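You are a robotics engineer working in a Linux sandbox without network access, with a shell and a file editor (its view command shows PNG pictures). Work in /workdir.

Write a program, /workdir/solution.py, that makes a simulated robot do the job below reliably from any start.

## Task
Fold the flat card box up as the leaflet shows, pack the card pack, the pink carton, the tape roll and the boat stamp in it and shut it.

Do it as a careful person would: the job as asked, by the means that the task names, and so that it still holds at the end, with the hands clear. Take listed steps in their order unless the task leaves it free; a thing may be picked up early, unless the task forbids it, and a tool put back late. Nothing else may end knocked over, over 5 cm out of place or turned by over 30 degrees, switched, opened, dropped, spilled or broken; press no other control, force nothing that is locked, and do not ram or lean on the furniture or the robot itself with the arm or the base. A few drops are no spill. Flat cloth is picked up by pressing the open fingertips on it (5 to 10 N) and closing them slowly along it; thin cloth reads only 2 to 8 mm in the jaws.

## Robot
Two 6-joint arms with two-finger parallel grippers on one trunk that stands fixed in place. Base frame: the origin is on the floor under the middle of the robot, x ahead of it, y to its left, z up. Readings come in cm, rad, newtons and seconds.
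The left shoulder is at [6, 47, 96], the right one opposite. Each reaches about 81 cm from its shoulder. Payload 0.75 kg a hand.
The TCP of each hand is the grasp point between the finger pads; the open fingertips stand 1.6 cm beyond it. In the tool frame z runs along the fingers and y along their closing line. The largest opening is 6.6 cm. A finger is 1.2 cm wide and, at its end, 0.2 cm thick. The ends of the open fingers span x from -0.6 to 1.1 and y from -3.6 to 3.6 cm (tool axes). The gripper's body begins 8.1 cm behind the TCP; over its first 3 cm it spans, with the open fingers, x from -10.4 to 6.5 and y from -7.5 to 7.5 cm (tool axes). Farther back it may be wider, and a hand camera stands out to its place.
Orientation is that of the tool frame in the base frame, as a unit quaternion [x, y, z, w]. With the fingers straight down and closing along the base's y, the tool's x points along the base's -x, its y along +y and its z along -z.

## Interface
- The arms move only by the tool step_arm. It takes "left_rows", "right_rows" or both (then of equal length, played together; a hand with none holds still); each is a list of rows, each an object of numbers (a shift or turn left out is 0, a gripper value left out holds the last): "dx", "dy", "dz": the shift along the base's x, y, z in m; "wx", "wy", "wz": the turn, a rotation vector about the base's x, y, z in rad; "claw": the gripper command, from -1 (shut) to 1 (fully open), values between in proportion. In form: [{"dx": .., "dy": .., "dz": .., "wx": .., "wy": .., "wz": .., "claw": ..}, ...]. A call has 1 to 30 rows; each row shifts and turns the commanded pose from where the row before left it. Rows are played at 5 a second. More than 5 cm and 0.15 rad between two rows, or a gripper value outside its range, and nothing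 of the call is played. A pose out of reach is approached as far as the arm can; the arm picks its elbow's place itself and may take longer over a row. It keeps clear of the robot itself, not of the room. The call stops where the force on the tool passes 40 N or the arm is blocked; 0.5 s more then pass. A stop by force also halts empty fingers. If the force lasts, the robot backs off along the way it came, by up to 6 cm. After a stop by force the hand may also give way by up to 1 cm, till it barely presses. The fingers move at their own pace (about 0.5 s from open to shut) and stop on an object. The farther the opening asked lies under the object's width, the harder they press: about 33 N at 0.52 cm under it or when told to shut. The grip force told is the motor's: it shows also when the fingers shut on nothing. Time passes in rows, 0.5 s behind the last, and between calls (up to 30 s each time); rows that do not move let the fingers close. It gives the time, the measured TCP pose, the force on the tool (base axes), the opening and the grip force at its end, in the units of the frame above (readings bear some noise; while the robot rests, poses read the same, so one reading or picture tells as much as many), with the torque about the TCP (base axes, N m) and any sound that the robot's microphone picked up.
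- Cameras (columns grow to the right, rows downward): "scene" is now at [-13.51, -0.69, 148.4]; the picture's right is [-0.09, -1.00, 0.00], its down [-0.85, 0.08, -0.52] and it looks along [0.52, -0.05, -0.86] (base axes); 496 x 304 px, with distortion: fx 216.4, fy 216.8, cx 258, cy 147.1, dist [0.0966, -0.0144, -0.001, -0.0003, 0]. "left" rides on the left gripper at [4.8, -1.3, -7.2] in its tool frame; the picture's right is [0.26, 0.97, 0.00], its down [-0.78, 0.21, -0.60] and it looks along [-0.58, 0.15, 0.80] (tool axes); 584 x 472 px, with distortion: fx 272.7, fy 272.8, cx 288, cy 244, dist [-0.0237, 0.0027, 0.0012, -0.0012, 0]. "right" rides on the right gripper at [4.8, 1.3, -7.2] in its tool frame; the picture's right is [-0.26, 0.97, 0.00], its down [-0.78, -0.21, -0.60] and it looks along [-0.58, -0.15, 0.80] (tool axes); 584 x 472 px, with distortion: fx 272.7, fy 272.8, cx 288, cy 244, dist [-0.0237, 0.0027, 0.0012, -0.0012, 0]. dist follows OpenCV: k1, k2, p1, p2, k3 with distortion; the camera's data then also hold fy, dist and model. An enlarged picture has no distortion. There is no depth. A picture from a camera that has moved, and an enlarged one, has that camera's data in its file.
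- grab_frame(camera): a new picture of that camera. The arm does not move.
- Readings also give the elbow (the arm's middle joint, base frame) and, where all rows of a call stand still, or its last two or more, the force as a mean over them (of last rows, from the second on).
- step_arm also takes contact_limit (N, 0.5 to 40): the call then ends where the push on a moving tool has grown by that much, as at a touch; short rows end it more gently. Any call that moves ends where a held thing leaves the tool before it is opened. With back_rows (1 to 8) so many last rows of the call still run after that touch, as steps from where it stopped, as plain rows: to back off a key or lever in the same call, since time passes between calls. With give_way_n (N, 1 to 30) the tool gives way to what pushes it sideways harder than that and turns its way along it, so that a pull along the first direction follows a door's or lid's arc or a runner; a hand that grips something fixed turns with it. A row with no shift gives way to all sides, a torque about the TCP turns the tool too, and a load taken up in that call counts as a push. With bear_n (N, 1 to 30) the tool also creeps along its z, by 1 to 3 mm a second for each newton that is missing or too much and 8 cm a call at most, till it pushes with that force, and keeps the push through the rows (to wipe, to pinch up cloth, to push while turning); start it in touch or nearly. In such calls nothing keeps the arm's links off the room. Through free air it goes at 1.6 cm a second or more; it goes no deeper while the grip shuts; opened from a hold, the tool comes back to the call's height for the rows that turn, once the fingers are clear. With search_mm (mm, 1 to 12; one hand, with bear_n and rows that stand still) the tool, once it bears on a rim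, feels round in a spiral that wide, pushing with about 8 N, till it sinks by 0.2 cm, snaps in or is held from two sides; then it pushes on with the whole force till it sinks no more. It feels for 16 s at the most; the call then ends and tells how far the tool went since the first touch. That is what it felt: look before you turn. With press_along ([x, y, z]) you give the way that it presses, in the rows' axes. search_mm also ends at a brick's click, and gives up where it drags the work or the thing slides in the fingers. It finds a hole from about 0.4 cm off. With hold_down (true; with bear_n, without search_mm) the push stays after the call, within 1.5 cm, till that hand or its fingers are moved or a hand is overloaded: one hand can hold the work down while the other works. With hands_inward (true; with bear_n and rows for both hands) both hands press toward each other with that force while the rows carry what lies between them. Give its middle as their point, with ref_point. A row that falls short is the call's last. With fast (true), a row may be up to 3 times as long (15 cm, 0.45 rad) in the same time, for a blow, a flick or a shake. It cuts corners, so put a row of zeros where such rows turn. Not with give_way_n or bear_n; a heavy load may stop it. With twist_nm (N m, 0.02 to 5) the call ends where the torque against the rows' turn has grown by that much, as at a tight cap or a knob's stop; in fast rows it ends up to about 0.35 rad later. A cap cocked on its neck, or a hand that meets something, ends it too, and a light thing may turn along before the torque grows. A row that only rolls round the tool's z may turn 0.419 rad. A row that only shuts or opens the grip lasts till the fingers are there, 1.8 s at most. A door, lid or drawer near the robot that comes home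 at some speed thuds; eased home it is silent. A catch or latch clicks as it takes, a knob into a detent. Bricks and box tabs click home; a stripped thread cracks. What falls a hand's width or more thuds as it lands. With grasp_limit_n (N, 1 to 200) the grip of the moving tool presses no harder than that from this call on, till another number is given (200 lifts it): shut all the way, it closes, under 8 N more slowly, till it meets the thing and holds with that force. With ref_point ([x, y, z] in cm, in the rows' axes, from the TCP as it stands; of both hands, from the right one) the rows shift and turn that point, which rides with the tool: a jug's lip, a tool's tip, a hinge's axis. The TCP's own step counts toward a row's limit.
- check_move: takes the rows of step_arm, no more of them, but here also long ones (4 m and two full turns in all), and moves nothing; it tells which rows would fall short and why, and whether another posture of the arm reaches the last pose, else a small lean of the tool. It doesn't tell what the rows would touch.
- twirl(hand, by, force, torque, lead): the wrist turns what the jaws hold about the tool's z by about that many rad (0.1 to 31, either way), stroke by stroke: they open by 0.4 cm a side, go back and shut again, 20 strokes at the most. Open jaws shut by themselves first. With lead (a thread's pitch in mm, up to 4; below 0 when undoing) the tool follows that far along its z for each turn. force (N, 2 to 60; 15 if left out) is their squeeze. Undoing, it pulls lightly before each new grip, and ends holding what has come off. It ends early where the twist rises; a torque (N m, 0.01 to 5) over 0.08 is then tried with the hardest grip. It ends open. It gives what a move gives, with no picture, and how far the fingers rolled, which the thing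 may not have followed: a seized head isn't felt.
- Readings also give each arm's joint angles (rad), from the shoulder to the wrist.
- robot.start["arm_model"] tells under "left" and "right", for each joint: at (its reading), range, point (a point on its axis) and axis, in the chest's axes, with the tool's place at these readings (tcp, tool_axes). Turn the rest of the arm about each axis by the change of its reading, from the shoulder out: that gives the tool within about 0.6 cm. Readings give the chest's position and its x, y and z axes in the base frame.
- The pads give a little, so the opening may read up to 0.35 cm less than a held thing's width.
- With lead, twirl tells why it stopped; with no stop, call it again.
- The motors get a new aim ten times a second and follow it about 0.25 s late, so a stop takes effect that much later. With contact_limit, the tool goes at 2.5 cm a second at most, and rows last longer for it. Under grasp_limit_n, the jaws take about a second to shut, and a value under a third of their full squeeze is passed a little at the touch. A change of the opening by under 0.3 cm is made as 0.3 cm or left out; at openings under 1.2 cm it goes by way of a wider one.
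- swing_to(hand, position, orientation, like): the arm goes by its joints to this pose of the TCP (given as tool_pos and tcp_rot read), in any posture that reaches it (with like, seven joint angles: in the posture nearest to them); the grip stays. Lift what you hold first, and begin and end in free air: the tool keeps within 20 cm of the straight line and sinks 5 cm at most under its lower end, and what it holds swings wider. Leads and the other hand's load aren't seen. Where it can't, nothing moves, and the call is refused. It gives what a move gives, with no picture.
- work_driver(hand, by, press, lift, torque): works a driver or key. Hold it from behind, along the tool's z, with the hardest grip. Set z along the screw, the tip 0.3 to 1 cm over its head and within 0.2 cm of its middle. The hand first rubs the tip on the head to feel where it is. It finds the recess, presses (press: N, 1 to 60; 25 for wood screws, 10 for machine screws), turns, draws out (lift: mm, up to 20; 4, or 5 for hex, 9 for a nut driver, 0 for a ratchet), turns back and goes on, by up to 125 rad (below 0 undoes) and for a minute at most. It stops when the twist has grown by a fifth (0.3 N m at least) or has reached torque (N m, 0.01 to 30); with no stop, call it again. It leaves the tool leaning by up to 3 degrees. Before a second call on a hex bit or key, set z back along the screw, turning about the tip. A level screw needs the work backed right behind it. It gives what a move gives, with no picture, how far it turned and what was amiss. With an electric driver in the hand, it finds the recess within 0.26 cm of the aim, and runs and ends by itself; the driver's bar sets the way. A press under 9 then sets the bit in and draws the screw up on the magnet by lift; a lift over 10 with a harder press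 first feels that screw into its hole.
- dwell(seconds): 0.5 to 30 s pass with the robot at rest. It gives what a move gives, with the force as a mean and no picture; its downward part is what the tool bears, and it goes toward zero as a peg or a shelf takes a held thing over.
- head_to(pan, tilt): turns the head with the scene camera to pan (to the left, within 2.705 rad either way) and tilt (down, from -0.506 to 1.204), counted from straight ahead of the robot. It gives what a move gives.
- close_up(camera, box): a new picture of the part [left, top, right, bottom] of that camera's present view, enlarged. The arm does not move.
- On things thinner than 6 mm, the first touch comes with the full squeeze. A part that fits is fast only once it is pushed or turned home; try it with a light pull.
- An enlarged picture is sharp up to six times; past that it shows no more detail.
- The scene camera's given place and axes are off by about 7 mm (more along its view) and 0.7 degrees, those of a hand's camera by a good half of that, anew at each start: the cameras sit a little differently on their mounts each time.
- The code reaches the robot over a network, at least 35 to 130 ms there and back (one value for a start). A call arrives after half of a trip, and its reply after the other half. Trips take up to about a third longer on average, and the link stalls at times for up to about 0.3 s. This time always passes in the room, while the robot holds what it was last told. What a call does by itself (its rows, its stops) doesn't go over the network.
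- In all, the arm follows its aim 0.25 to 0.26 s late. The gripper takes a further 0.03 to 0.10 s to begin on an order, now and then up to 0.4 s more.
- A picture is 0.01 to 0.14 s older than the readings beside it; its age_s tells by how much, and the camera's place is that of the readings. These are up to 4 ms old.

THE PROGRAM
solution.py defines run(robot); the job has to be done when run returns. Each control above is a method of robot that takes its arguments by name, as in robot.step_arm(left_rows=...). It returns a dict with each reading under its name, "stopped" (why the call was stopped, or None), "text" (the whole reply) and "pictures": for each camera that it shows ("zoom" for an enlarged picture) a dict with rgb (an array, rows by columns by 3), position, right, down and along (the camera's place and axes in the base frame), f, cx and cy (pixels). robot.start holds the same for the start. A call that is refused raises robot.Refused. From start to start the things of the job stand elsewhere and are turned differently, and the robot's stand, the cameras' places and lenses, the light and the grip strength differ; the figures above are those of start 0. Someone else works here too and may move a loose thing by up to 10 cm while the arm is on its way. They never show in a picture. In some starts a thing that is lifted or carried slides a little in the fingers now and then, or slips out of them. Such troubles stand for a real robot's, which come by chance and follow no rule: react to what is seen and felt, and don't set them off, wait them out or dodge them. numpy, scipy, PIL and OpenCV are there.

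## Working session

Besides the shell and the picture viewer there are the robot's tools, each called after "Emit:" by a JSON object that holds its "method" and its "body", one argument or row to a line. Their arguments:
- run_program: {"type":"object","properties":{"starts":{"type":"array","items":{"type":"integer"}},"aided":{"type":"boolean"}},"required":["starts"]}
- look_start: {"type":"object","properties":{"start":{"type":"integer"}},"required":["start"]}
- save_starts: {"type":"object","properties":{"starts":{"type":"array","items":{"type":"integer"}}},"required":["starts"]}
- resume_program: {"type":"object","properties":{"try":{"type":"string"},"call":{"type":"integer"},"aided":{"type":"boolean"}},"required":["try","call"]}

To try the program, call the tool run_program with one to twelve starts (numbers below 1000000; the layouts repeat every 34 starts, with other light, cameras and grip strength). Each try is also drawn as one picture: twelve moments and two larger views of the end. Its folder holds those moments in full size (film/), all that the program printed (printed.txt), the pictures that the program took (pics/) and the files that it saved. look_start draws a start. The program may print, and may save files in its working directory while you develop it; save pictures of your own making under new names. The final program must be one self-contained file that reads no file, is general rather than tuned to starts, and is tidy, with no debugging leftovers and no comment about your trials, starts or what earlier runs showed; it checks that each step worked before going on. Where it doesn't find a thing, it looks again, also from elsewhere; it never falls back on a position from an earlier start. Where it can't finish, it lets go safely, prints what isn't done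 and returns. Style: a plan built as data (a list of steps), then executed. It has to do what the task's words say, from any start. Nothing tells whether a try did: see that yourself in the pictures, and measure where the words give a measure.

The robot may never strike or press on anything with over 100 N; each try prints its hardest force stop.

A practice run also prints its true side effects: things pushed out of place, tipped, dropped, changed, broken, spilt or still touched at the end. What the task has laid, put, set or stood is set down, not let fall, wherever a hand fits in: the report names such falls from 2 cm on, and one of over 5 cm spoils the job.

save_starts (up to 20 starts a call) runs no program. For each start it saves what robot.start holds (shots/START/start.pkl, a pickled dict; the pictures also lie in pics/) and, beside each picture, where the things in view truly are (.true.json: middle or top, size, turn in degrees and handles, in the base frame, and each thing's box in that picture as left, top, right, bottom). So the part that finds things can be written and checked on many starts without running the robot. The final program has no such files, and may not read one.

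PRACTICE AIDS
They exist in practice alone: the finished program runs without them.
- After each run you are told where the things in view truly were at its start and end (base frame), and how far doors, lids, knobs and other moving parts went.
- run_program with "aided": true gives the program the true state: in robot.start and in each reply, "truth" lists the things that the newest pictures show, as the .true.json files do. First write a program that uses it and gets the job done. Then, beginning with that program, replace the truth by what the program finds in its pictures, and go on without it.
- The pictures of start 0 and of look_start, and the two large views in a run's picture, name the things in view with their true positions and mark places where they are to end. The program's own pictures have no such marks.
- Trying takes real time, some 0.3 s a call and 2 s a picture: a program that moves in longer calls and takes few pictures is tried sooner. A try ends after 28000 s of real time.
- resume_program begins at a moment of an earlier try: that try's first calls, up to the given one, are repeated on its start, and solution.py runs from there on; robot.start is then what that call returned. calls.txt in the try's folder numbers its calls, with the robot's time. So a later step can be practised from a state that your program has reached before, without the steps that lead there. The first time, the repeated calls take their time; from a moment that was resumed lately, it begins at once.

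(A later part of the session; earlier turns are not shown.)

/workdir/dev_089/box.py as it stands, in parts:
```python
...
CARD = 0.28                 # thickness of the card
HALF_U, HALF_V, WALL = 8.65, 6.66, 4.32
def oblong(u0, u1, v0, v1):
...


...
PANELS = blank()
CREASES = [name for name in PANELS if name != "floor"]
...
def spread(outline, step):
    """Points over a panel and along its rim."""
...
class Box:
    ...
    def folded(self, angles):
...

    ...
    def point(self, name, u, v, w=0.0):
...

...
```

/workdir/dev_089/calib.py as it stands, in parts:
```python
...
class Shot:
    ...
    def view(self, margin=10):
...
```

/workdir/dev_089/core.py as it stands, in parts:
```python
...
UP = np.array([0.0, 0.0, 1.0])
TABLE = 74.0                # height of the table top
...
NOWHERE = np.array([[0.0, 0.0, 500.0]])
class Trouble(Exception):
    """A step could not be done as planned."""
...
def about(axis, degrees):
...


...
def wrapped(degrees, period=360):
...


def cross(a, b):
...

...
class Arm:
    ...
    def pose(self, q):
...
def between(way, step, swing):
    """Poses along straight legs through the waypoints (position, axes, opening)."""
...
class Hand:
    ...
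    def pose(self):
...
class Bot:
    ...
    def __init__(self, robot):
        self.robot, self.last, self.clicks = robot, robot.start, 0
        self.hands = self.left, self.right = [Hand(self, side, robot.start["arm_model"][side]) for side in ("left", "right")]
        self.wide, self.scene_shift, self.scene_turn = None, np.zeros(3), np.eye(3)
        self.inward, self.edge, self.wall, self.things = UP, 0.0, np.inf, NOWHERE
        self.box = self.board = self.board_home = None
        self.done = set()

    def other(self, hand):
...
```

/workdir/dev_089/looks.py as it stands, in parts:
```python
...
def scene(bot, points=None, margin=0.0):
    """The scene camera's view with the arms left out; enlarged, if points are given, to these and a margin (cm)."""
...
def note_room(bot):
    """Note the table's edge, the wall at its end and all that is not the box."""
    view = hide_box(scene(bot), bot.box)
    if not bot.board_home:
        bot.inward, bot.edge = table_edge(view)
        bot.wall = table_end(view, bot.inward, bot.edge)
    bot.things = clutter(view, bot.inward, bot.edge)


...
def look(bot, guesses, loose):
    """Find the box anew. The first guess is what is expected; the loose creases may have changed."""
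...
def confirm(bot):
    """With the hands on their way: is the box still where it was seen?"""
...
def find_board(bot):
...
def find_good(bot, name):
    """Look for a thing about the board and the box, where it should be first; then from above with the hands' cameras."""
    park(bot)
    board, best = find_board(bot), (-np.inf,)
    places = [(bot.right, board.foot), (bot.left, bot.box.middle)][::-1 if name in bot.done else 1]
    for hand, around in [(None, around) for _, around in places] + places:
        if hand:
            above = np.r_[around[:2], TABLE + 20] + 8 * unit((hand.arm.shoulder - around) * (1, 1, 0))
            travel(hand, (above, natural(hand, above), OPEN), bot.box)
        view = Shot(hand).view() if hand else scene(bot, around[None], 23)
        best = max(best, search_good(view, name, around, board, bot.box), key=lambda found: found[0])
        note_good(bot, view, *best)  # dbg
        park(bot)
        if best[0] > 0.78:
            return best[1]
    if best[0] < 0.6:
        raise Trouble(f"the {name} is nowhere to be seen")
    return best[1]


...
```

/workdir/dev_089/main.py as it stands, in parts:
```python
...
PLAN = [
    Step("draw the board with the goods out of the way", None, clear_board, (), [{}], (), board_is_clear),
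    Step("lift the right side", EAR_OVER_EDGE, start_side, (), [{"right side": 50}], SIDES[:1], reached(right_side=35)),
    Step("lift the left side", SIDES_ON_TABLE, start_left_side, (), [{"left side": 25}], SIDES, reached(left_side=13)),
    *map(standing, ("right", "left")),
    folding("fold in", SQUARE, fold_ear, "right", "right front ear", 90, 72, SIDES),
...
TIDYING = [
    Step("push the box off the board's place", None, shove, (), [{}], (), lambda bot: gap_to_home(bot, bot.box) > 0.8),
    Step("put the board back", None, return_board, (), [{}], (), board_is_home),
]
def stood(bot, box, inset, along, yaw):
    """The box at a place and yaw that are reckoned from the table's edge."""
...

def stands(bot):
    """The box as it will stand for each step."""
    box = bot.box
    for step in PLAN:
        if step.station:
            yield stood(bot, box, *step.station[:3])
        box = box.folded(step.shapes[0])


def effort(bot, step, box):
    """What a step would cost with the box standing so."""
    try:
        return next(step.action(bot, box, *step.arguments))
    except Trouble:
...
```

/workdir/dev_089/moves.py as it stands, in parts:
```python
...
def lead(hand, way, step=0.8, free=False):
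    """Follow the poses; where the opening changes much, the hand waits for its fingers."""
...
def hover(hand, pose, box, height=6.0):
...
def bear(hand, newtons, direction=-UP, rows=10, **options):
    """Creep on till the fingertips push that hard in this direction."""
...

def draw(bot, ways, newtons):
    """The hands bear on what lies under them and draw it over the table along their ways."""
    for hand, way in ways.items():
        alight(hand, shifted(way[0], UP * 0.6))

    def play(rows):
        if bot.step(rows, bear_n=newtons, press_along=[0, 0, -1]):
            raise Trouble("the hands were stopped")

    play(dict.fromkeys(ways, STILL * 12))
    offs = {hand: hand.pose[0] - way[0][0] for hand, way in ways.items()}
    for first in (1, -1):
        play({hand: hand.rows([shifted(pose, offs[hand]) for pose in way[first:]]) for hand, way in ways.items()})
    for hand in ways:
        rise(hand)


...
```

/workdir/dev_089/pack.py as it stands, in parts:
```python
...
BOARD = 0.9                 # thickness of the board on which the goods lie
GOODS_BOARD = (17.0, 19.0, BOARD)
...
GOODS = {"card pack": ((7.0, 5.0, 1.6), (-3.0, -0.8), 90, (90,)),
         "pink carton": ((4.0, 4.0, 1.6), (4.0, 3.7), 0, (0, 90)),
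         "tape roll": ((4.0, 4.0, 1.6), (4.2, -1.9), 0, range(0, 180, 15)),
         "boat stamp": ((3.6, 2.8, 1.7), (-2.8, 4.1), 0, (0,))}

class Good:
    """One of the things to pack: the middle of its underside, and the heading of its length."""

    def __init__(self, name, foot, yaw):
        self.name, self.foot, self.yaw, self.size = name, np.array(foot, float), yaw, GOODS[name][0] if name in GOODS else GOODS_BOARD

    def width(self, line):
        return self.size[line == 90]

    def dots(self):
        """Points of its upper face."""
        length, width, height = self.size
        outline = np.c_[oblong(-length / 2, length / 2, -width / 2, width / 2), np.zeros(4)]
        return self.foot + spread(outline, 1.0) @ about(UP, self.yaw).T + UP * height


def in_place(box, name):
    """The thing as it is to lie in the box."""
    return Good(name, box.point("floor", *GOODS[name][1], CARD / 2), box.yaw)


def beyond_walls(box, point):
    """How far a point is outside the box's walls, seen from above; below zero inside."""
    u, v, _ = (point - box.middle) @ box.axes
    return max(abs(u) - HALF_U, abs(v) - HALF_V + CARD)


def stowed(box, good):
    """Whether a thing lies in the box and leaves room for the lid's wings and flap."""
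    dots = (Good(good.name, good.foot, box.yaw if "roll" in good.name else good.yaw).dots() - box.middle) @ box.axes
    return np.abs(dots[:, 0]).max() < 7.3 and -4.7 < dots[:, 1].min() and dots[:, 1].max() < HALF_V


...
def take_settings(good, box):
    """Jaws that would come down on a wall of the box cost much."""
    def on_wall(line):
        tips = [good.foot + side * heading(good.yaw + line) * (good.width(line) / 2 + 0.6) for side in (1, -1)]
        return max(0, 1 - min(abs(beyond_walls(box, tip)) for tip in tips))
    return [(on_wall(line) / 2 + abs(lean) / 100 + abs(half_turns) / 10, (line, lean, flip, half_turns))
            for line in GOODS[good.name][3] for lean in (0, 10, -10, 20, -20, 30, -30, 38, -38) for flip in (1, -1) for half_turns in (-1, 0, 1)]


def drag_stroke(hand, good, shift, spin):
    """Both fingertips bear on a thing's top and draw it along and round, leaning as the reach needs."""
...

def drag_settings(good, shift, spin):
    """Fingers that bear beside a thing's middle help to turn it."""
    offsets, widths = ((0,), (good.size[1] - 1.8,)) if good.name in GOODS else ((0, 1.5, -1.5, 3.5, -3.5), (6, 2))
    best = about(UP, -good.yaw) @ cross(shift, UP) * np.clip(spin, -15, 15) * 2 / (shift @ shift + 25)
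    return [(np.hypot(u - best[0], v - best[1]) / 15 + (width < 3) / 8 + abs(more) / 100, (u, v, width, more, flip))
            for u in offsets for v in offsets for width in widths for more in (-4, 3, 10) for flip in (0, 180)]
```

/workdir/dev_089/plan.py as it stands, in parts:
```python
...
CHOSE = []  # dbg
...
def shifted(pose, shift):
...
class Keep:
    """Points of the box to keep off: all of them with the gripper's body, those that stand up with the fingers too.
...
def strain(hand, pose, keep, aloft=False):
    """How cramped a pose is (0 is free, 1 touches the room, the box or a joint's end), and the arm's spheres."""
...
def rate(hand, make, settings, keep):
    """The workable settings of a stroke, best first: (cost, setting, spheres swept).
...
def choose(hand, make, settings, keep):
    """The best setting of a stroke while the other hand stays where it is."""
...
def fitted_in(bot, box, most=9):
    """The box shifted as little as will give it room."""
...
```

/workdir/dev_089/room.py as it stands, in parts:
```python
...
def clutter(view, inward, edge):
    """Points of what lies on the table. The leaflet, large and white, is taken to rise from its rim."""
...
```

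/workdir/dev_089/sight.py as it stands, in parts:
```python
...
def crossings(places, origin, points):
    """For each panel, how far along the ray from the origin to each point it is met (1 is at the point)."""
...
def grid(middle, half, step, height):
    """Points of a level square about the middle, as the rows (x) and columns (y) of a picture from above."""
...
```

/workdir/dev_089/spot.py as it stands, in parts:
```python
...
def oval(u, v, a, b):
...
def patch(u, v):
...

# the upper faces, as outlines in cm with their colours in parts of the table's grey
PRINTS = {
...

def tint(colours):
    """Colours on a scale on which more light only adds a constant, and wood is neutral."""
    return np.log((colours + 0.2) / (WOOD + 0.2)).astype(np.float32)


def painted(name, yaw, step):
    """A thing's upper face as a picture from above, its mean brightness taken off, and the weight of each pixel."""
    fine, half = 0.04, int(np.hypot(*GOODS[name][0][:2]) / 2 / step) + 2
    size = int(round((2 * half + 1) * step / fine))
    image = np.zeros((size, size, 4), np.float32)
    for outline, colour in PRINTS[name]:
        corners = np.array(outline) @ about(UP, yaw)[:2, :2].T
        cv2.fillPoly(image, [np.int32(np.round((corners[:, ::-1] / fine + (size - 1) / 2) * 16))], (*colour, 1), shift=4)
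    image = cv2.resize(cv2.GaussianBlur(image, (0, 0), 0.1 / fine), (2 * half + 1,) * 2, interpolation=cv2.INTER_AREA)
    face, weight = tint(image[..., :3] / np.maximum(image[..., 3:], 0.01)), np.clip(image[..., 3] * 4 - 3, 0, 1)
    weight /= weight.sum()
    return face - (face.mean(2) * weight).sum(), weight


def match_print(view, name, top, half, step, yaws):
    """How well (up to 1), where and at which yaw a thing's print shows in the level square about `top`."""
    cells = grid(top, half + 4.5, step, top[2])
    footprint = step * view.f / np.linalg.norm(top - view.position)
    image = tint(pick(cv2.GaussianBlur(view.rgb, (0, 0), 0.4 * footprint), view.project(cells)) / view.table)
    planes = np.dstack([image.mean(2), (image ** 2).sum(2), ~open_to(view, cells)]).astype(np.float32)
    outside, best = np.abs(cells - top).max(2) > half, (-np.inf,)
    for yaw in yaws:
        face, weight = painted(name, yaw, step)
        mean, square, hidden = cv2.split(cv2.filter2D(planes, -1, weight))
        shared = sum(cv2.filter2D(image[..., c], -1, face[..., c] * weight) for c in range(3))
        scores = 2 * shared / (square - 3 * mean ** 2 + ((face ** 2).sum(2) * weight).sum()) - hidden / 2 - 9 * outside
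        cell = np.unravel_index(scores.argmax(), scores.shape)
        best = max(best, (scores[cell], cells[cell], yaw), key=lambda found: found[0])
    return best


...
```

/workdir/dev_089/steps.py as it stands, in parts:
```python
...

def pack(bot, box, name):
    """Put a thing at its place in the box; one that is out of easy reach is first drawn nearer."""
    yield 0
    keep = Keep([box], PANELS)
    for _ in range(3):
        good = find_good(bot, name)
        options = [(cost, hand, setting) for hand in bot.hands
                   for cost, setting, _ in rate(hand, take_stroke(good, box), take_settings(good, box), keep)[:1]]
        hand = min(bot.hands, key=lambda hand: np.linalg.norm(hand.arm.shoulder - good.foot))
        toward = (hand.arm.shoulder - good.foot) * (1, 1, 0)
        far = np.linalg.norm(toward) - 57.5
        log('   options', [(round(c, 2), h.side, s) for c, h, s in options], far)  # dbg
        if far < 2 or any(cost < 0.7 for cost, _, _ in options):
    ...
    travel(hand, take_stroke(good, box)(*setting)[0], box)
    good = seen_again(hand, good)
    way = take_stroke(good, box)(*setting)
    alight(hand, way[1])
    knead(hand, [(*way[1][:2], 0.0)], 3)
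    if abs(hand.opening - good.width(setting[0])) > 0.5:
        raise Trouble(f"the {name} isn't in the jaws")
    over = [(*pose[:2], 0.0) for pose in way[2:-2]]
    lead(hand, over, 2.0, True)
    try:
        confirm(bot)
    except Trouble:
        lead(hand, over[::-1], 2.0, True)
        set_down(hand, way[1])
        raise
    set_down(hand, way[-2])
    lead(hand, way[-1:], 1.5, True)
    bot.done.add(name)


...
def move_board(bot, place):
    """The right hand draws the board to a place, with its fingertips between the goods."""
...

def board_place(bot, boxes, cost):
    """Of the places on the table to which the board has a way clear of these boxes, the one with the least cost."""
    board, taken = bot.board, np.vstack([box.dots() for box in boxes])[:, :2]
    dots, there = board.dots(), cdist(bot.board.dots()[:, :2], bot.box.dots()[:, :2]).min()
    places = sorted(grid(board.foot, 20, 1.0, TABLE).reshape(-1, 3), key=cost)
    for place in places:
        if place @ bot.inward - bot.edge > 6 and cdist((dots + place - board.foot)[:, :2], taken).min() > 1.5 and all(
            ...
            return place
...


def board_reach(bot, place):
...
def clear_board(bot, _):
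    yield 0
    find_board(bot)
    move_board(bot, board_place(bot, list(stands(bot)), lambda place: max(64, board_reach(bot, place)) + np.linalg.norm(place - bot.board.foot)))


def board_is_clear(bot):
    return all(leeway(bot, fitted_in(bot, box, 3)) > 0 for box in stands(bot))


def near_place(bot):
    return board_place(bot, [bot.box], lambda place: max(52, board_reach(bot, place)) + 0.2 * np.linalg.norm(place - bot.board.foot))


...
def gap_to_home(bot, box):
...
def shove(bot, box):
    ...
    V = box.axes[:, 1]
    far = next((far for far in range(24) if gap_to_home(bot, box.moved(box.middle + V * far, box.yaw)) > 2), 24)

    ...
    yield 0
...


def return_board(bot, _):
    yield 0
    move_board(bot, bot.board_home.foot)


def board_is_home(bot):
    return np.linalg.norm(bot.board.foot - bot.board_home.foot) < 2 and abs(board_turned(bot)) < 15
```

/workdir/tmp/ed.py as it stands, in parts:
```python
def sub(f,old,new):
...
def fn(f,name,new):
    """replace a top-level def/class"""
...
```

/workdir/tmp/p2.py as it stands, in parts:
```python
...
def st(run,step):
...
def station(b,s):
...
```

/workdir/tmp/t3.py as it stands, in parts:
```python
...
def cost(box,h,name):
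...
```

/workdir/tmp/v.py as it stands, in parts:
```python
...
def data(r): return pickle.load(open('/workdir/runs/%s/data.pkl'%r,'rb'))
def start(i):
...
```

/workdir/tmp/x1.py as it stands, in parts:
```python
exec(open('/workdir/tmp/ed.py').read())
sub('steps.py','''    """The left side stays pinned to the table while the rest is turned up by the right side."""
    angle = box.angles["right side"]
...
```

```bash
cd /workdir && cat > tmp/e1.py <<'P'
exec(open('/workdir/tmp/ed.py').read())
# ---- goods with faces
fn('pack.py','Good','''
class Good:
    """One of the things to pack: the middle of its underside, the heading of its length, and the face that is up."""

    def __init__(self, name, foot, yaw, face="top"):
        self.name, self.foot, self.yaw, self.face = name, np.array(foot, float), yaw, face
        length, width, height = GOODS[name][0] if name in GOODS else GOODS_BOARD
        self.size = (length, height, width) if face == "side" else (length, width, height)

    def moved(self, foot, yaw):
        return Good(self.name, foot, yaw, self.face)

    def width(self, line):
        return self.size[line == 90]

    def dots(self):
        """Points of its upper face."""
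        length, width, height = self.size
        outline = np.c_[oblong(-length / 2, length / 2, -width / 2, width / 2), np.zeros(4)]
        return self.foot + spread(outline, 1.0) @ about(UP, self.yaw).T + UP * height
''')
fn('pack.py','beyond_walls','''
def beyond_walls(box, points):
    """How far points are outside the box's walls, seen from above; below zero inside."""
    local = np.abs((points - box.middle) @ box.axes)
    return np.maximum(local[..., 0] - HALF_U, local[..., 1] - HALF_V + CARD)
''')
sub('pack.py','(Good(good.name, good.foot, box.yaw if "roll" in good.name else good.yaw).dots()','(good.moved(good.foot, box.yaw if "roll" in good.name else good.yaw).dots()')
sub('pack.py','''    """Jaws that would come down on a wall of the box cost much."""''','''    """Jaws that would come down on a wall of the box, or close by it, cost much."""''')
sub('pack.py','''        return max(0, 1 - min(abs(beyond_walls(box, tip)) for tip in tips))''','''        return max(0, 1 - np.abs(beyond_walls(box, np.array(tips))).min() / 2.5)''')
fn('pack.py','drag_settings','''
def drag_settings(good, shift, spin):
    """A thing turns as it is drawn along, and the more so the farther beside its middle the fingers bear."""
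    offsets, widths = ((0,), (good.size[1] - 1.8,)) if good.name in GOODS else ((0, 1.5, -1.5, 3.5, -3.5, 6, -6), (6, 2))
    per_u, per_v, _ = 0.22 * about(UP, -good.yaw) @ cross(shift, UP)
    return [(abs(per_u * u + per_v * v - spin) / 60 + np.hypot(u, v) / 60 + (width < 3) / 10 + abs(more) / 100, (u, v, width, more, flip))
            for u in offsets for v in offsets for width in widths if max(abs(u), abs(v)) + width / 2 <= 7
            for more in (-4, 3, 10) for flip in (0, 180)]
''')
s=open('/workdir/dev/spot.py').read()
a=s.index('# the upper faces, as outlines'); b=s.index('WOOD = ')
s=s[:a]+'''# the faces of the goods, as outlines in cm with their colours in parts of the table's grey
WOOD, RUBBER, PINK = (1.75, 1.4, 1.0), (1.35, 0.6, 0.48), (1.9, 1.2, 1.4)
PRINTS = {
    ("tape roll", "top"): [(oval(0, 0, 2, 2), (0.5, 1.2, 1.2)), (oval(0, 0, 1.3, 1.3), (0.8, 0.62, 0.42))],
    ("pink carton", "top"): [(oblong(-2, 2, -2, 2), PINK), (oval(0, 0.15, 1.27, 1.27), (1.9, 1.55, 1.35))]
                            + [(patch(u, v), (0.7, 0.5, 0.5)) for u, v in ((-0.37, 1.3), (-1.02, -0.78), (1.02, -0.78))],
    ("pink carton", "bottom"): [(oblong(-2, 2, -2, 2), PINK)],
    ("card pack", "top"): [(oblong(-3.5, 3.5, -2.5, 2.5), (2.0, 1.95, 1.9)), (oblong(-3.15, 3.15, 0.6, 2.15), (1.75, 1.75, 1.75)),
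                           (oblong(-3.15, 3.15, -0.3, 0.6), (1.37, 1.34, 1.16)), (oblong(-3.15, 3.15, -2.15, -0.3), (1.07, 1.06, 0.7)),
                           (oval(0.75, -1.4, 2.2, 0.42), (1.35, 1.44, 1.5)), (oblong(-3.0, -1.3, -1.7, -0.4), (0.6, 0.6, 0.45))],
    ("boat stamp", "top"): [(oblong(-1.8, 1.8, -1.4, 1.4), (1.8, 1.5, 1.15)), (oblong(-1.25, 1.25, -1.1, -0.45), (1.35, 1.09, 0.8)),
                            (oblong(-0.7, 0.7, -0.72, -0.33), (0.55, 0.5, 0.45)), (oblong(-0.04, 0.04, -0.33, 0.95), (1.0, 0.85, 0.7))],
    ("boat stamp", "bottom"): [(oblong(-1.7, 1.7, -1.3, 1.3), RUBBER)],
    ("boat stamp", "side"): [(oblong(-1.8, 1.8, -0.6, 0.85), (1.8, 1.5, 1.15)), (oblong(-1.7, 1.7, -0.95, -0.6), RUBBER)],
}


'''+s[s.index('def tint'):]
open('/workdir/dev/spot.py','w').write(s)
sub('spot.py','(colours + 0.2) / (WOOD + 0.2)','(colours + 0.2) / np.add(WOOD, 0.2)')
sub('spot.py','def painted(name, yaw, step):','def painted(good, yaw, step):')
sub('spot.py','np.hypot(*GOODS[name][0][:2])','np.hypot(*good.size[:2])')
sub('spot.py','in PRINTS[name]:','in PRINTS[good.name, good.face]:')
sub('spot.py','''def match_print(view, name, top, half, step, yaws):
    """How well (up to 1), where and at which yaw a thing's print shows in the level square about `top`."""
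''','''def match_print(view, good, half, step, yaws, barred=lambda cells: False):
    """How well (up to 1) a thing's print shows in the level square about it, and the thing as it lies there."""
    top = good.foot + UP * good.size[2]
''')
sub('spot.py','np.abs(cells - top).max(2) > half, (-np.inf,)','(np.abs(cells - top).max(2) > half) | barred(cells), (-np.inf,)')
sub('spot.py','painted(name, yaw, step)\n        mean','painted(good, yaw, step)\n        mean')
sub('spot.py','(scores[cell], cells[cell], yaw)','(scores[cell], good.moved(cells[cell] - top + good.foot, yaw))')
fn('spot.py','sighted','''
def sighted(view, good, half=1.5):
    """A thing's exact place near where it is thought to be, and how well it shows there."""
    return match_print(view, good, half, 0.08, [good.yaw] if "roll" in good.name else good.yaw + np.arange(-12, 13, 3))
''')
fn('spot.py','search_good','''
def search_good(bot, view, name, face, around):
    """Look for a thing over a wide square; it lies on the board, in the box or on the table."""
    board, box = bot.board, bot.box

    def barred(cells):
        lid = {name: box.place(name) for name in PANELS if "lid" in name or name == "back wall"}
        on_lid = np.isfinite(crossings(lid, view.position, cells.reshape(-1, 3))).any(0).reshape(cells.shape[:2])
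        return on_lid & (beyond_walls(box, cells) > 0) | (cells @ bot.inward < bot.edge - 1)
    _, good = match_print(view, Good(name, np.r_[around[:2], TABLE + BOARD], 0, face), 20, 0.2, range(0, 1 if "roll" in name else 360, 12), barred)
    if np.any(np.abs((good.foot - board.foot) @ about(UP, board.yaw))[:2] > np.array(board.size[:2]) / 2):
        ray = good.foot + UP * good.size[2] - view.position
        good.foot -= ray / ray[2] * (BOARD - CARD * (beyond_walls(box, good.foot) < 0))
    return sighted(view, good, 0.8)
''')
sub('looks.py','''    board, best = find_board(bot), (-np.inf,)
''','''    board, best = find_board(bot), (-np.inf,)
    faces = [face for thing, face in PRINTS if thing == name and (face == "top" or name in bot.fallen)]
''')
sub('looks.py','best = max(best, search_good(view, name, around, board, bot.box), key=lambda found: found[0])','best = max(best, *(search_good(bot, view, name, face, around) for face in faces), key=lambda found: found[0])')
sub('core.py','        self.done = set()\n','        self.done, self.fallen, self.slip = set(), set(), None\n')
# ---- freeing a fallen thing
sub('moves.py','def draw(bot, ways, newtons):','def draw(bot, ways, newtons, rows=12):')
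sub('moves.py','STILL * 12))','STILL * rows))')
sub('steps.py','''def pack(bot, box, name):
    """Put a thing at its place in the box; one that is out of easy reach is first drawn nearer."""
    yield 0
    keep = Keep([box], PANELS)
''','''def free_from_wall(bot, name, hand, point):
    """What has fallen near a wall may lean on it. The fingertips come down inside that wall and draw toward the box's middle:
    either the thing comes off the wall, or the box comes off the thing.
    """
    box = bot.box
    u, v, _ = (point - box.middle) @ box.axes
    spot = box.point("floor", np.clip(u, -6, 6), np.clip(v, -3.3, 4))
    goal = fitted_in(bot, box.moved(2 * box.middle - spot, box.yaw))
    make = drag_stroke(hand, Good(name, spot, 0), goal.middle - box.middle, 0)
    settings = [(abs(more) / 100, (0, 0, 1.0, more, flip)) for more in (-4, 3, 10) for flip in range(0, 360, 45)]
    way = [shifted(pose, UP * 5) for pose in make(*choose(hand, make, settings, Keep([box], PANELS)))]
    hover(hand, way[0], box, 3)
    draw(bot, {hand: way}, 4, 28)
    look(bot, [goal, box], ())
    note_room(bot)


def pack(bot, box, name):
    """Put a thing at its place in the box; one that is out of easy reach is first drawn nearer."""
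    yield 0
    slip, bot.slip = bot.slip, None
    if slip and beyond_walls(box, slip[1]) < 5:
        free_from_wall(bot, name, *slip)
        box = bot.box
    keep = Keep([box], PANELS)
''')
sub('steps.py','''    lead(hand, over, 2.0, True)
    try:
        confirm(bot)
''','''    try:
        lead(hand, over, 2.0, True)
    except Trouble:
        bot.fallen.add(name)
        bot.slip = hand, hand.pose[0]
        raise
    try:
        confirm(bot)
''')
# ---- the board
fn('steps.py','board_place','''
def board_place(bot, boxes, room, cost):
    """Of the places on the table that are this far from these boxes, and to which the board has a free way, the one with the least cost."""
    board, taken = bot.board, cKDTree(np.vstack([box.dots() for box in boxes])[:, :2])
    dots, there = board.dots(), gap_between(board, bot.box)
    places = sorted(grid(board.foot, 20, 1.0, TABLE).reshape(-1, 3), key=cost)
    for place in places:
        if place @ bot.inward - bot.edge > 6 and taken.query((dots + place - board.foot)[:, :2])[0].min() > room and all(
                gap_between(board.moved(board.foot + (place - board.foot) * t, board.yaw), bot.box) > min(1, there - 0.1) for t in (0.25, 0.5, 0.75)):
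            return place
    raise Trouble("there is no room for the board")
''')
sub('steps.py','def board_place(','''def gap_between(board, box):
    return cdist(board.dots()[:, :2], box.dots()[:, :2]).min()


def board_place(''')
sub('steps.py','list(stands(bot)), lambda place: max(64, board_reach(bot, place)) + np.linalg.norm(place - bot.board.foot)))','list(stands(bot)), 4, lambda place: max(64, board_reach(bot, place)) + np.linalg.norm(place - bot.board.foot)))\n    bot.done.add("board")')
fn('steps.py','board_is_clear','''
def board_is_clear(bot):
    return min(gap_between(bot.board, box) for box in stands(bot)) > (0.8 if "board" in bot.done else 3)
''')
sub('steps.py','board_place(bot, [bot.box], lambda','board_place(bot, [bot.box], 1.5, lambda')
fn('steps.py','gap_to_home','')
sub('steps.py','gap_to_home(bot, box.moved(box.middle + V * far, box.yaw))','gap_between(bot.board_home, box.moved(box.middle + V * far, box.yaw))')
sub('main.py','gap_to_home(bot, bot.box)','gap_between(bot.board_home, bot.box)')
fn('steps.py','return_board','''
def return_board(bot, _):
    """The board turns only while it is drawn along; if it is at its place but askew, it is first drawn off again."""
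    yield 0
    home = bot.board_home.foot
    if np.linalg.norm(bot.board.foot - home) < 2:
        move_board(bot, board_place(bot, [bot.box], 1.5, lambda place: abs(np.linalg.norm(place - home) - 9) + board_reach(bot, place) / 10))
    move_board(bot, home)
''')
fn('main.py','stands','''
def stands(bot):
    """The box as it will stand for each step, and as it will be turned in between."""
    box = bot.box
    for step in PLAN:
        if step.station:
            goal = stood(bot, box, *step.station[:3])
            spin = wrapped(goal.yaw - box.yaw)
            for t in np.linspace(0, 1, int(abs(spin) / 10) + 2)[1:]:
                yield box.moved(box.middle + (goal.middle - box.middle) * t, box.yaw + spin * t)
            box = goal
        box = box.folded(step.shapes[0])
''')
P
python3 tmp/e1.py; cat dev/head.py; sed -n 1,12p dev/core.py; grep -n "gap_to_home" dev/*.py
```

```text
"""Fold the flat card box, pack the four goods into it and shut it.

The robot first learns the errors of its arms and cameras from pictures of the flat blank. It then works through
PLAN: for each step it brings the box to where both hands have room, does the step, and fits a model of the box to new
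pictures to see whether the step has worked. Lengths are in cm; angles are in degrees, those of the arms' joints in rad.
"""
from collections import namedtuple
from contextlib import suppress

import cv2
import numpy as np
from scipy.spatial.distance import cdist
from scipy.spatial.transform import Rotation

UP = np.array([0.0, 0.0, 1.0])
TABLE = 74.0                # height of the table top
DECK_X, DECK_Z = 17.5, 82.5  # front edge and top of the robot's own deck
TIP = 1.6                   # the fingertips stand this far beyond the TCP
```

```bash
cd /workdir && cat > tmp/e2.py <<'P'
exec(open('/workdir/tmp/ed.py').read())
sub('head.py','from scipy.spatial.distance','from scipy.spatial import cKDTree\nfrom scipy.spatial.distance')
sub('looks.py','''    bot.things = clutter(view, bot.inward, bot.edge)
''','''    bot.things = np.vstack([clutter(view, bot.inward, bot.edge), bot.board.dots() if bot.board else NOWHERE])
''')
sub('steps.py','''    note_room(bot)
    find_board(bot)
''','''    find_board(bot)
    note_room(bot)
''')
P
python3 tmp/e2.py; cat tmp/l1.py | head; cat b.sh; cat > tmp/q.py <<'P'
exec(open('/workdir/tmp/p2.py').read())
import glob
def one(r):
    try: b=st(r,0)
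    except Exception as e: return r+' x'
    t0=time.process_time(); clear=board_is_clear(b)
    place=board_place(b,list(stands(b)),4,lambda place: max(64, board_reach(b, place)) + np.linalg.norm(place - b.board.foot))
    D=data(r); T=[d for d in D if 'truth' in d][3]['truth']
    others=[Good(n,np.r_[T[n]['centre'][:2],74.9],T[n]['yaw']) for n in GOODS]
    sh=place-b.board.foot; make=drag_stroke(b.right,b.board,sh,0)
    try: s=choose(b.right,make,drag_settings(b.board,sh,0),Keep([b.box],goods=others)); c=CHOSE[0][0]
    except Trouble as e: s=str(e); c=9
    edge=cross(b.inward,UP)
    return '%s %d %s -> %s shift %.1f reach %.0f inset %.0f along %.0f cost %.2f %s %.1fs'%(r,clear,b.board.foot[:2],place[:2],np.linalg.norm(sh),board_reach(b,place),place@b.inward-b.edge,place@edge,c,s,time.process_time()-t0)
from multiprocessing import Pool
R=[os.path.basename(f) for f in sorted(sum([glob.glob('/workdir/runs/%s_*'%a) for a in sys.argv[1:]],[]))]
with Pool(6) as p: print('\n'.join(p.map(one,R)))
P
time python3 tmp/q.py 084 085 089; nproc
```

```text
exec(open('/workdir/tmp/v.py').read())
import glob
def unpack(d):
    v=View.__new__(View); pic=dict(rgb=d['rgb'],f=d['f'],cx=d['centre'][0],cy=d['centre'][1],position=d['position'],right=d['axes'][:,0],down=d['axes'][:,1],along=d['axes'][:,2])
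    g=cv2.GaussianBlur; cv2.GaussianBlur=lambda a,*k:a
    try: v.__init__(pic)
    finally: cv2.GaussianBlur=g
    v.clear=d['clear']; return v
SHORT={k:''.join(w[0] for w in k.split()) for k in CREASES}; SHORT['lid']='lid'; SHORT['lid flap']='flap'
def looks(r): return [d for d in data(os.path.basename(glob.glob('/workdir/runs/%s*'%r)[0])) if d['tag']=='look']
cd /workdir; F=""; for n in "$@"; do F="$F dev/$n.py"; done; cat $F > solution.py; python3 -m py_compile solution.py
2Traceback (most recent call last):
  File "/workdir/tmp/e2.py", line 2, in <module>
    sub('head.py','from scipy.spatial.distance','from scipy.spatial import cKDTree\nfrom scipy.spatial.distance')
    ~~~^^^^^^^^^^^^^^^^^^^^^^^^^^^^^^^^^^^^^^^^^^^^^^^^^^^^^^^^^^^^^^^^^^^^^^^^^^^^^^^^^^^^^^^^^^^^^^^^^^^^^^^^^^
  File "<string>", line 2, in sub
AssertionError: ('head.py', 0, 'from scipy.spatial.distance')
multiprocessing.pool.RemoteTraceback: 
"""
Traceback (most recent call last):
  File "/workdir/tmp/q.py", line 7, in one
    place=board_place(b,list(stands(b)),4,lambda place: max(64, board_reach(b, place)) + np.linalg.norm(place - b.board.foot))
  File "<string>", line 2272, in board_place
NameError: name 'cKDTree' is not defined
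"""

The above exception was the direct cause of the following exception:

Traceback (most recent call last):
  File "/workdir/tmp/q.py", line 17, in <module>
    with Pool(6) as p: print('\n'.join(p.map(one,R)))
                                       ~~~~~^^^^^^^
NameError: name 'cKDTree' is not defined

real	0m3.305s
user	0m3.240s
sys	0m2.500s
```

```bash
cd /workdir && sed -i "s/sub('head.py'/sub('core.py'/" tmp/e2.py && python3 tmp/e2.py && sed -i 's/Pool(6)/Pool(2)/' tmp/q.py && time python3 tmp/q.py 084 085 089
```

```text
084_start10 0 [48.75  2.  ] -> [ 60.75 -14.  ] shift 20.0 reach 64 inset 13 along 53 cost 0.43 (0, 0, 2, -4, 0) 0.9s
084_start29 0 [56.75 -9.25] -> [ 60.75 -14.25] shift 6.4 reach 64 inset 19 along 53 cost 0.13 (0, -1.5, 6, 3, 0) 0.8s
084_start30 0 [48.5  2. ] -> [ 61.5 -16. ] shift 22.2 reach 64 inset 12 along 55 cost 0.83 (1.5, 0, 2, 3, 0) 0.9s
084_start31 0 [55.25 -9.5 ] -> [ 59.25 -13.5 ] shift 5.7 reach 63 inset 18 along 52 cost 0.18 (1.5, 0, 2, 3, 0) 0.8s
084_start32 0 [56.5 -9.5] -> [ 59.5 -12.5] shift 4.2 reach 64 inset 18 along 51 cost 0.23 (3.5, 0, 2, 3, 0) 0.8s
084_start33 0 [ 56.75 -10.75] -> [ 58.75 -13.75] shift 3.6 reach 62 inset 18 along 51 cost 0.20 (0, -1.5, 2, 3, 0) 0.8s
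084_start35 0 [59.  -9.5] -> [ 60.  -12.5] shift 3.2 reach 64 inset 18 along 52 cost 0.16 (-3.5, 0, 6, 3, 0) 0.8s
084_start38 0 [57.5 -8.5] -> [ 61.5 -15.5] shift 8.1 reach 64 inset 18 along 55 cost 0.12 (-3.5, 0, 6, 3, 0) 0.8s
084_start41 0 [56.25 -9.75] -> [ 59.25 -13.75] shift 5.0 reach 63 inset 18 along 52 cost 0.27 (-3.5, -1.5, 2, 3, 0) 0.9s
084_start44 0 [48.75  1.75] -> [ 59.75 -15.25] shift 20.2 reach 62 inset 12 along 53 cost 0.34 (1.5, -1.5, 2, 3, 0) 0.9s
084_start53 0 [55.25 -8.  ] -> [ 58.25 -16.  ] shift 8.5 reach 61 inset 16 along 53 cost 0.23 (1.5, -1.5, 6, 3, 0) 0.8s
084_start57 0 [57.   -7.25] -> [ 59.   -14.25] shift 7.3 reach 62 inset 17 along 52 cost 0.21 (1.5, -1.5, 6, 3, 0) 0.8s
085_start68 0 [56.25 -9.25] -> [ 60.25 -13.25] shift 5.7 reach 64 inset 19 along 52 cost 0.16 (-1.5, -1.5, 6, 3, 0) 0.8s
085_start70 0 [58.   -8.25] -> [ 61.   -14.25] shift 6.7 reach 64 inset 18 along 53 cost 0.12 (-3.5, 0, 6, 3, 0) 0.8s
085_start71 0 [56.75 -9.  ] -> [ 59.75 -14.  ] shift 5.8 reach 63 inset 17 along 52 cost 0.13 (-3.5, 0, 6, 3, 0) 0.8s
085_start73 0 [58.   -9.75] -> [ 60.   -12.75] shift 3.6 reach 64 inset 19 along 51 cost 0.33 (-3.5, -1.5, 2, 3, 0) 0.8s
085_start74 0 [57.75 -9.  ] -> [ 60.75 -13.  ] shift 5.0 reach 64 inset 18 along 52 cost 0.05 (0, 0, 6, 3, 0) 0.8s
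085_start76 0 [55.75 -7.75] -> [ 60.75 -14.75] shift 8.6 reach 64 inset 18 along 53 cost 0.12 (-3.5, 0, 6, 3, 0) 0.8s
085_start77 0 [55.5  -8.25] -> [ 59.5  -12.25] shift 5.7 reach 64 inset 19 along 51 cost 0.30 (-3.5, -1.5, 2, 3, 0) 0.8s
085_start78 0 [48.5  2. ] -> [ 58.5 -16. ] shift 20.6 reach 61 inset 11 along 53 cost 0.36 (1.5, -1.5, 2, 3, 0) 1.0s
085_start80 0 [56.25 -9.5 ] -> [ 59.25 -13.5 ] shift 5.0 reach 63 inset 18 along 51 cost 0.15 (-3.5, 0, 6, 3, 0) 0.8s
085_start81 0 [56.5 -9.5] -> [ 60.5 -14.5] shift 6.4 reach 63 inset 18 along 53 cost 0.12 (0, -1.5, 6, 3, 0) 0.8s
085_start83 0 [ 57.25 -11.25] -> [ 60.25 -14.25] shift 4.2 reach 63 inset 18 along 53 cost 0.45 (-6, -1.5, 2, 3, 0) 0.8s
085_start98 0 [48.5   1.75] -> [ 61.5  -16.25] shift 22.2 reach 63 inset 13 along 55 cost 0.83 (1.5, 0, 2, 3, 0) 0.9s
089_start159 0 [57.25 -7.  ] -> [ 59.25 -15.  ] shift 8.2 reach 62 inset 16 along 53 cost 0.35 (-3.5, -1.5, 2, 3, 0) 0.8s
089_start160 0 [ 57.75 -10.5 ] -> [ 58.75 -14.5 ] shift 4.1 reach 62 inset 16 along 52 cost 0.14 (-3.5, 0, 6, 3, 0) 0.8s
089_start161 0 [56.  -7.5] -> [ 60.  -13.5] shift 7.2 reach 64 inset 19 along 52 cost 0.14 (0, -1.5, 6, 3, 0) 0.9s
089_start162 0 [56.75 -7.5 ] -> [ 60.75 -13.5 ] shift 7.2 reach 64 inset 19 along 53 cost 0.08 (0, 0, 6, 3, 0) 0.9s
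089_start163 0 [ 57.25 -10.25] -> [ 60.25 -13.25] shift 4.2 reach 64 inset 18 along 52 cost 0.05 (0, 0, 6, 3, 0) 0.8s
089_start164 0 [56.5 -8. ] -> [ 59.5 -15. ] shift 7.6 reach 62 inset 17 along 53 cost 0.21 (0, -1.5, 6, 3, 0) 0.8s
089_start165 0 [57.25 -9.  ] -> [ 61.25 -14.  ] shift 6.4 reach 64 inset 19 along 53 cost 0.13 (-3.5, 0, 6, 3, 0) 0.8s
089_start166 0 [48.75  1.75] -> [ 60.75 -16.25] shift 21.6 reach 63 inset 12 along 54 cost 0.69 (1.5, 0, 2, -4, 0) 0.9s
089_start167 0 [55.5 -9.5] -> [ 59.5 -13.5] shift 5.7 reach 63 inset 18 along 52 cost 0.12 (3.5, 0, 6, 3, 0) 0.9s
089_start168 0 [56.75 -9.25] -> [ 59.75 -11.25] shift 3.6 reach 65 inset 19 along 51 cost 0.16 (0, 0, 2, 3, 0) 0.8s
089_start169 0 [ 57.25 -10.5 ] -> [ 59.25 -13.5 ] shift 3.6 reach 63 inset 18 along 51 cost 0.20 (-3.5, 0, 6, 3, 0) 0.8s
089_start170 0 [56.75 -9.  ] -> [ 59.75 -14.  ] shift 5.8 reach 63 inset 18 along 52 cost 0.14 (-3.5, 0, 6, 3, 0) 0.8s
real	0m20.151s
user	0m32.266s
sys	0m3.277s
```

```bash
cd /workdir && grep -h "drag" runs/084_start30/log.txt runs/085_start98/log.txt runs/089_start166/log.txt runs/085_start78/log.txt | cut -c1-120; cat > tmp/q2.py <<'P'
exec(open('/workdir/tmp/p2.py').read())
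for r in ('084_start30','089_start166','084_start10','085_start83'):
    b=st(r,0)
    place=board_place(b,list(stands(b)),4,lambda place: max(64, board_reach(b, place)) + np.linalg.norm(place - b.board.foot))
    D=data(r); T=[d for d in D if 'truth' in d][3]['truth']
    others=[Good(n,np.r_[T[n]['centre'][:2],74.9],T[n]['yaw']) for n in GOODS]
    sh=place-b.board.foot; make=drag_stroke(b.right,b.board,sh,0); K=Keep([b.box],goods=others)
    for c,s,_ in rate(b.right,make,drag_settings(b.board,sh,0),K)[:3]:
        print(r,'%.2f'%c,s,[('%.1f'%strain(b.right,p,K)[0],b.right.why) for p in make(*s)])
import glob
for i in range(34):
    try: s,T=start(i)
    except Exception: continue
    print(i,[(k,t['centre'][:2]) for k,t in T.items() if 'centre' in t and k not in GOODS and k not in CREASES and k not in ('flat card box','goods board') and t['centre'][1]<15])
P
python3 tmp/q2.py
```

```text
   drag [  9. -12.   0.] -0.0 [0.36 0.   0.  ] ((-3.5, 0, 6, 3, 0), None)
   drag [-4.75 -5.75  0.  ] 2.0 [0.6 0.  0. ] ((-3.5, 3.5, 6, -4, 0), None)
   drag [-4.38 -3.07  0.  ] 0.0 [0.03 0.   0.  ] ((0, 0, 3.2, 3, 0), None)
   drag [-3.75 17.75  0.  ] 8.0 [0.11 0.   0.  ] ((0, 0, 6, 3, 0), None)
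   drag [0. 2. 0.] 4.0 [0.09 0.   0.  ] ((0, 0, 6, 3, 0), None)
   drag [  9. -12.   0.] -0.0 [0.39 0.   0.  ] ((-1.5, 0, 2, 3, 0), None)
   drag [-7. -3.  0.] -6.0 [0.57 0.   0.  ] ((-3.5, -1.5, 6, -4, 0), None)
   drag [-2.6  -2.08  0.  ] 0.0 [0.03 0.   0.  ] ((0, 0, 3.2, 3, 0), None)
   drag [-0.75 16.    0.  ] -2.0 [0.07 0.   0.  ] ((0, 0, 6, 3, 0), None)
   drag [  9. -12.   0.] -0.0 [0.34 0.   0.  ] ((-3.5, 0, 6, 3, 0), None)
   drag [-6. -3.  0.] -8.0 [0.41 0.   0.  ] ((-3.5, 0, 6, -4, 0), None)
   drag [-2.89 -2.25  0.  ] 0.0 [0.03 0.   0.  ] ((0, 0, 3.2, 3, 0), None)
   drag [ 1. 18.  0.] -2.0 [0.07 0.   0.  ] ((0, 0, 6, 3, 0), None)
   drag [  9. -10.   0.] -0.0 [0.18 0.   0.  ] ((0, 0, 2, 3, 0), None)
   drag [-7. -5.  0.] -4.0 [0.66 0.   0.  ] ((-3.5, -1.5, 6, -4, 0), None)
   drag [-2.86 -2.38  0.  ] 0.0 [0.03 0.   0.  ] ((0, 0, 3.2, 3, 0), None)
   drag [ 0.   17.25  0.  ] 2.0 [0.07 0.   0.  ] ((0, 0, 6, 3, 0), None)
084_start30 0.83 (1.5, 0, 2, 3, 0) [('0.8', 7), ('0.2', 0), ('0.6', 7), ('0.6', 7), ('0.1', 0), ('0.1', 0), ('0.1', 0), ('0.8', 4)]
084_start30 1.02 (1.5, 0, 6, -4, 0) [('0.9', 7), ('0.6', 7), ('0.9', 7), ('0.4', 0), ('0.9', 7), ('0.4', 0), ('0.4', 0), ('1.0', 4)]
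084_start30 1.05 (1.5, 0, 2, 10, 0) [('0.9', 7), ('0.6', 0), ('0.6', 7), ('0.6', 7), ('0.4', 0), ('0.3', 0), ('0.4', 0), ('0.6', 4)]
089_start166 0.69 (1.5, 0, 2, -4, 0) [('0.7', 7), ('0.4', 0), ('0.5', 7), ('0.5', 7), ('0.4', 0), ('0.4', 0), ('0.4', 0), ('0.6', 4)]
089_start166 0.85 (1.5, 0, 2, 3, 0) [('0.8', 7), ('0.2', 0), ('0.5', 7), ('0.4', 7), ('0.1', 0), ('0.1', 0), ('0.1', 0), ('0.4', 4)]
089_start166 0.88 (0, 1.5, 2, 3, 0) [('0.5', 7), ('0.6', 7), ('0.3', 7), ('0.0', 0), ('0.0', 0), ('0.0', 0), ('0.0', 0), ('0.8', 4)]
084_start10 0.43 (0, 0, 2, -4, 0) [('0.5', 7), ('0.4', 0), ('0.4', 0), ('0.4', 0), ('0.4', 0), ('0.4', 0), ('0.4', 0), ('0.4', 4)]
084_start10 0.54 (0, 0, 2, 3, 0) [('0.6', 7), ('0.1', 0), ('0.1', 0), ('0.1', 0), ('0.1', 0), ('0.1', 0), ('0.1', 0), ('0.3', 4)]
084_start10 0.54 (0, 0, 6, -4, 0) [('0.7', 7), ('0.4', 0), ('0.4', 0), ('0.4', 0), ('0.4', 0), ('0.4', 0), ('0.4', 0), ('0.4', 4)]
085_start83 0.45 (-6, -1.5, 2, 3, 0) [('0.3', 7), ('0.3', 7), ('0.3', 0), ('0.4', 0), ('0.4', 0), ('0.4', 0), ('0.4', 0), ('0.4', 0)]
085_start83 0.47 (3.5, -1.5, 2, 3, 0) [('0.5', 7), ('0.3', 7), ('0.3', 7), ('0.2', 7), ('0.1', 0), ('0.1', 0), ('0.1', 0), ('0.3', 7)]
085_start83 0.49 (3.5, -1.5, 2, -4, 0) [('0.5', 7), ('0.4', 0), ('0.4', 0), ('0.4', 0), ('0.4', 0), ('0.4', 0), ('0.4', 0), ('0.4', 0)]
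0 []
1 []
2 []
3 []
4 []
5 []
6 []
7 []
8 []
9 []
10 []
11 []
12 []
13 []
14 []
15 []
16 []
17 []
18 []
19 []
20 []
21 []
22 []
23 []
24 []
25 []
26 []
27 []
28 []
29 []
30 []
31 []
32 []
33 []
```

```bash
cd /workdir && cat > tmp/q2.py <<'P'
exec(open('/workdir/tmp/p2.py').read())
import glob
for f in sorted(sum([glob.glob('/workdir/runs/%s_*'%a) for a in sys.argv[1:]],[])):
    r=os.path.basename(f); b=st(r,0); e=cross(b.inward,UP)
    print(r,int(r.split('start')[1])%34,'wall %.1f edge %.1f'%(b.wall,b.edge),'board along %.1f max %.1f yaw %.0f'%(b.board.foot@e,(b.board.dots()@e).max(),wrapped(b.board.yaw+45,90)))
P
python3 tmp/q2.py 084 089; python3 - <<'P'
import cv2,glob,numpy as np
T=[cv2.resize(cv2.imread(sorted(glob.glob('/workdir/runs/%s/pics/*scene.png'%r))[1]),None,fx=1.6,fy=1.6) for r in ('089_start166','084_start10')]
cv2.imwrite('/workdir/tmp/a.png',np.hstack(T))
P
```

```text
084_start10 10 wall 61.5 edge 19.2 board along 33.4 max 43.9 yaw -13
084_start29 29 wall 76.5 edge 14.2 board along 46.7 max 56.8 yaw -11
084_start30 30 wall 61.0 edge 19.4 board along 33.2 max 45.3 yaw -29
084_start31 31 wall 76.2 edge 13.9 board along 46.1 max 54.6 yaw 1
084_start32 32 wall 76.2 edge 14.4 board along 47.0 max 56.2 yaw 5
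084_start33 33 wall 76.2 edge 14.7 board along 47.4 max 56.5 yaw 3
084_start35 1 wall 77.5 edge 14.7 board along 49.0 max 57.9 yaw -1
084_start38 4 wall 75.8 edge 14.4 board along 47.0 max 58.7 yaw -25
084_start41 7 wall 76.5 edge 14.6 board along 46.7 max 55.7 yaw 3
084_start44 10 wall 61.5 edge 19.3 board along 33.2 max 43.7 yaw -13
084_start53 19 wall 76.5 edge 14.3 board along 44.7 max 54.6 yaw -9
084_start57 23 wall 77.5 edge 14.6 board along 45.7 max 55.1 yaw -5
089_start159 23 wall 76.8 edge 15.1 board along 45.4 max 55.3 yaw -9
089_start160 24 wall 76.8 edge 14.5 board along 48.5 max 57.9 yaw -5
089_start161 25 wall 75.8 edge 14.3 board along 44.9 max 53.9 yaw -3
089_start162 26 wall 76.5 edge 14.7 board along 45.4 max 54.7 yaw -5
089_start163 27 wall 76.5 edge 14.8 board along 47.7 max 56.7 yaw -3
089_start164 28 wall 77.5 edge 14.5 board along 45.6 max 55.5 yaw -9
089_start165 29 wall 76.0 edge 14.4 board along 46.8 max 57.3 yaw -13
089_start166 30 wall 61.2 edge 19.3 board along 33.2 max 45.3 yaw -29
089_start167 31 wall 76.0 edge 14.1 board along 46.2 max 55.0 yaw -1
089_start168 32 wall 76.5 edge 14.6 board along 47.0 max 56.8 yaw 9
089_start169 33 wall 76.2 edge 14.8 board along 47.6 max 56.4 yaw 1
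089_start170 0 wall 76.5 edge 14.4 board along 46.5 max 55.8 yaw -5
```

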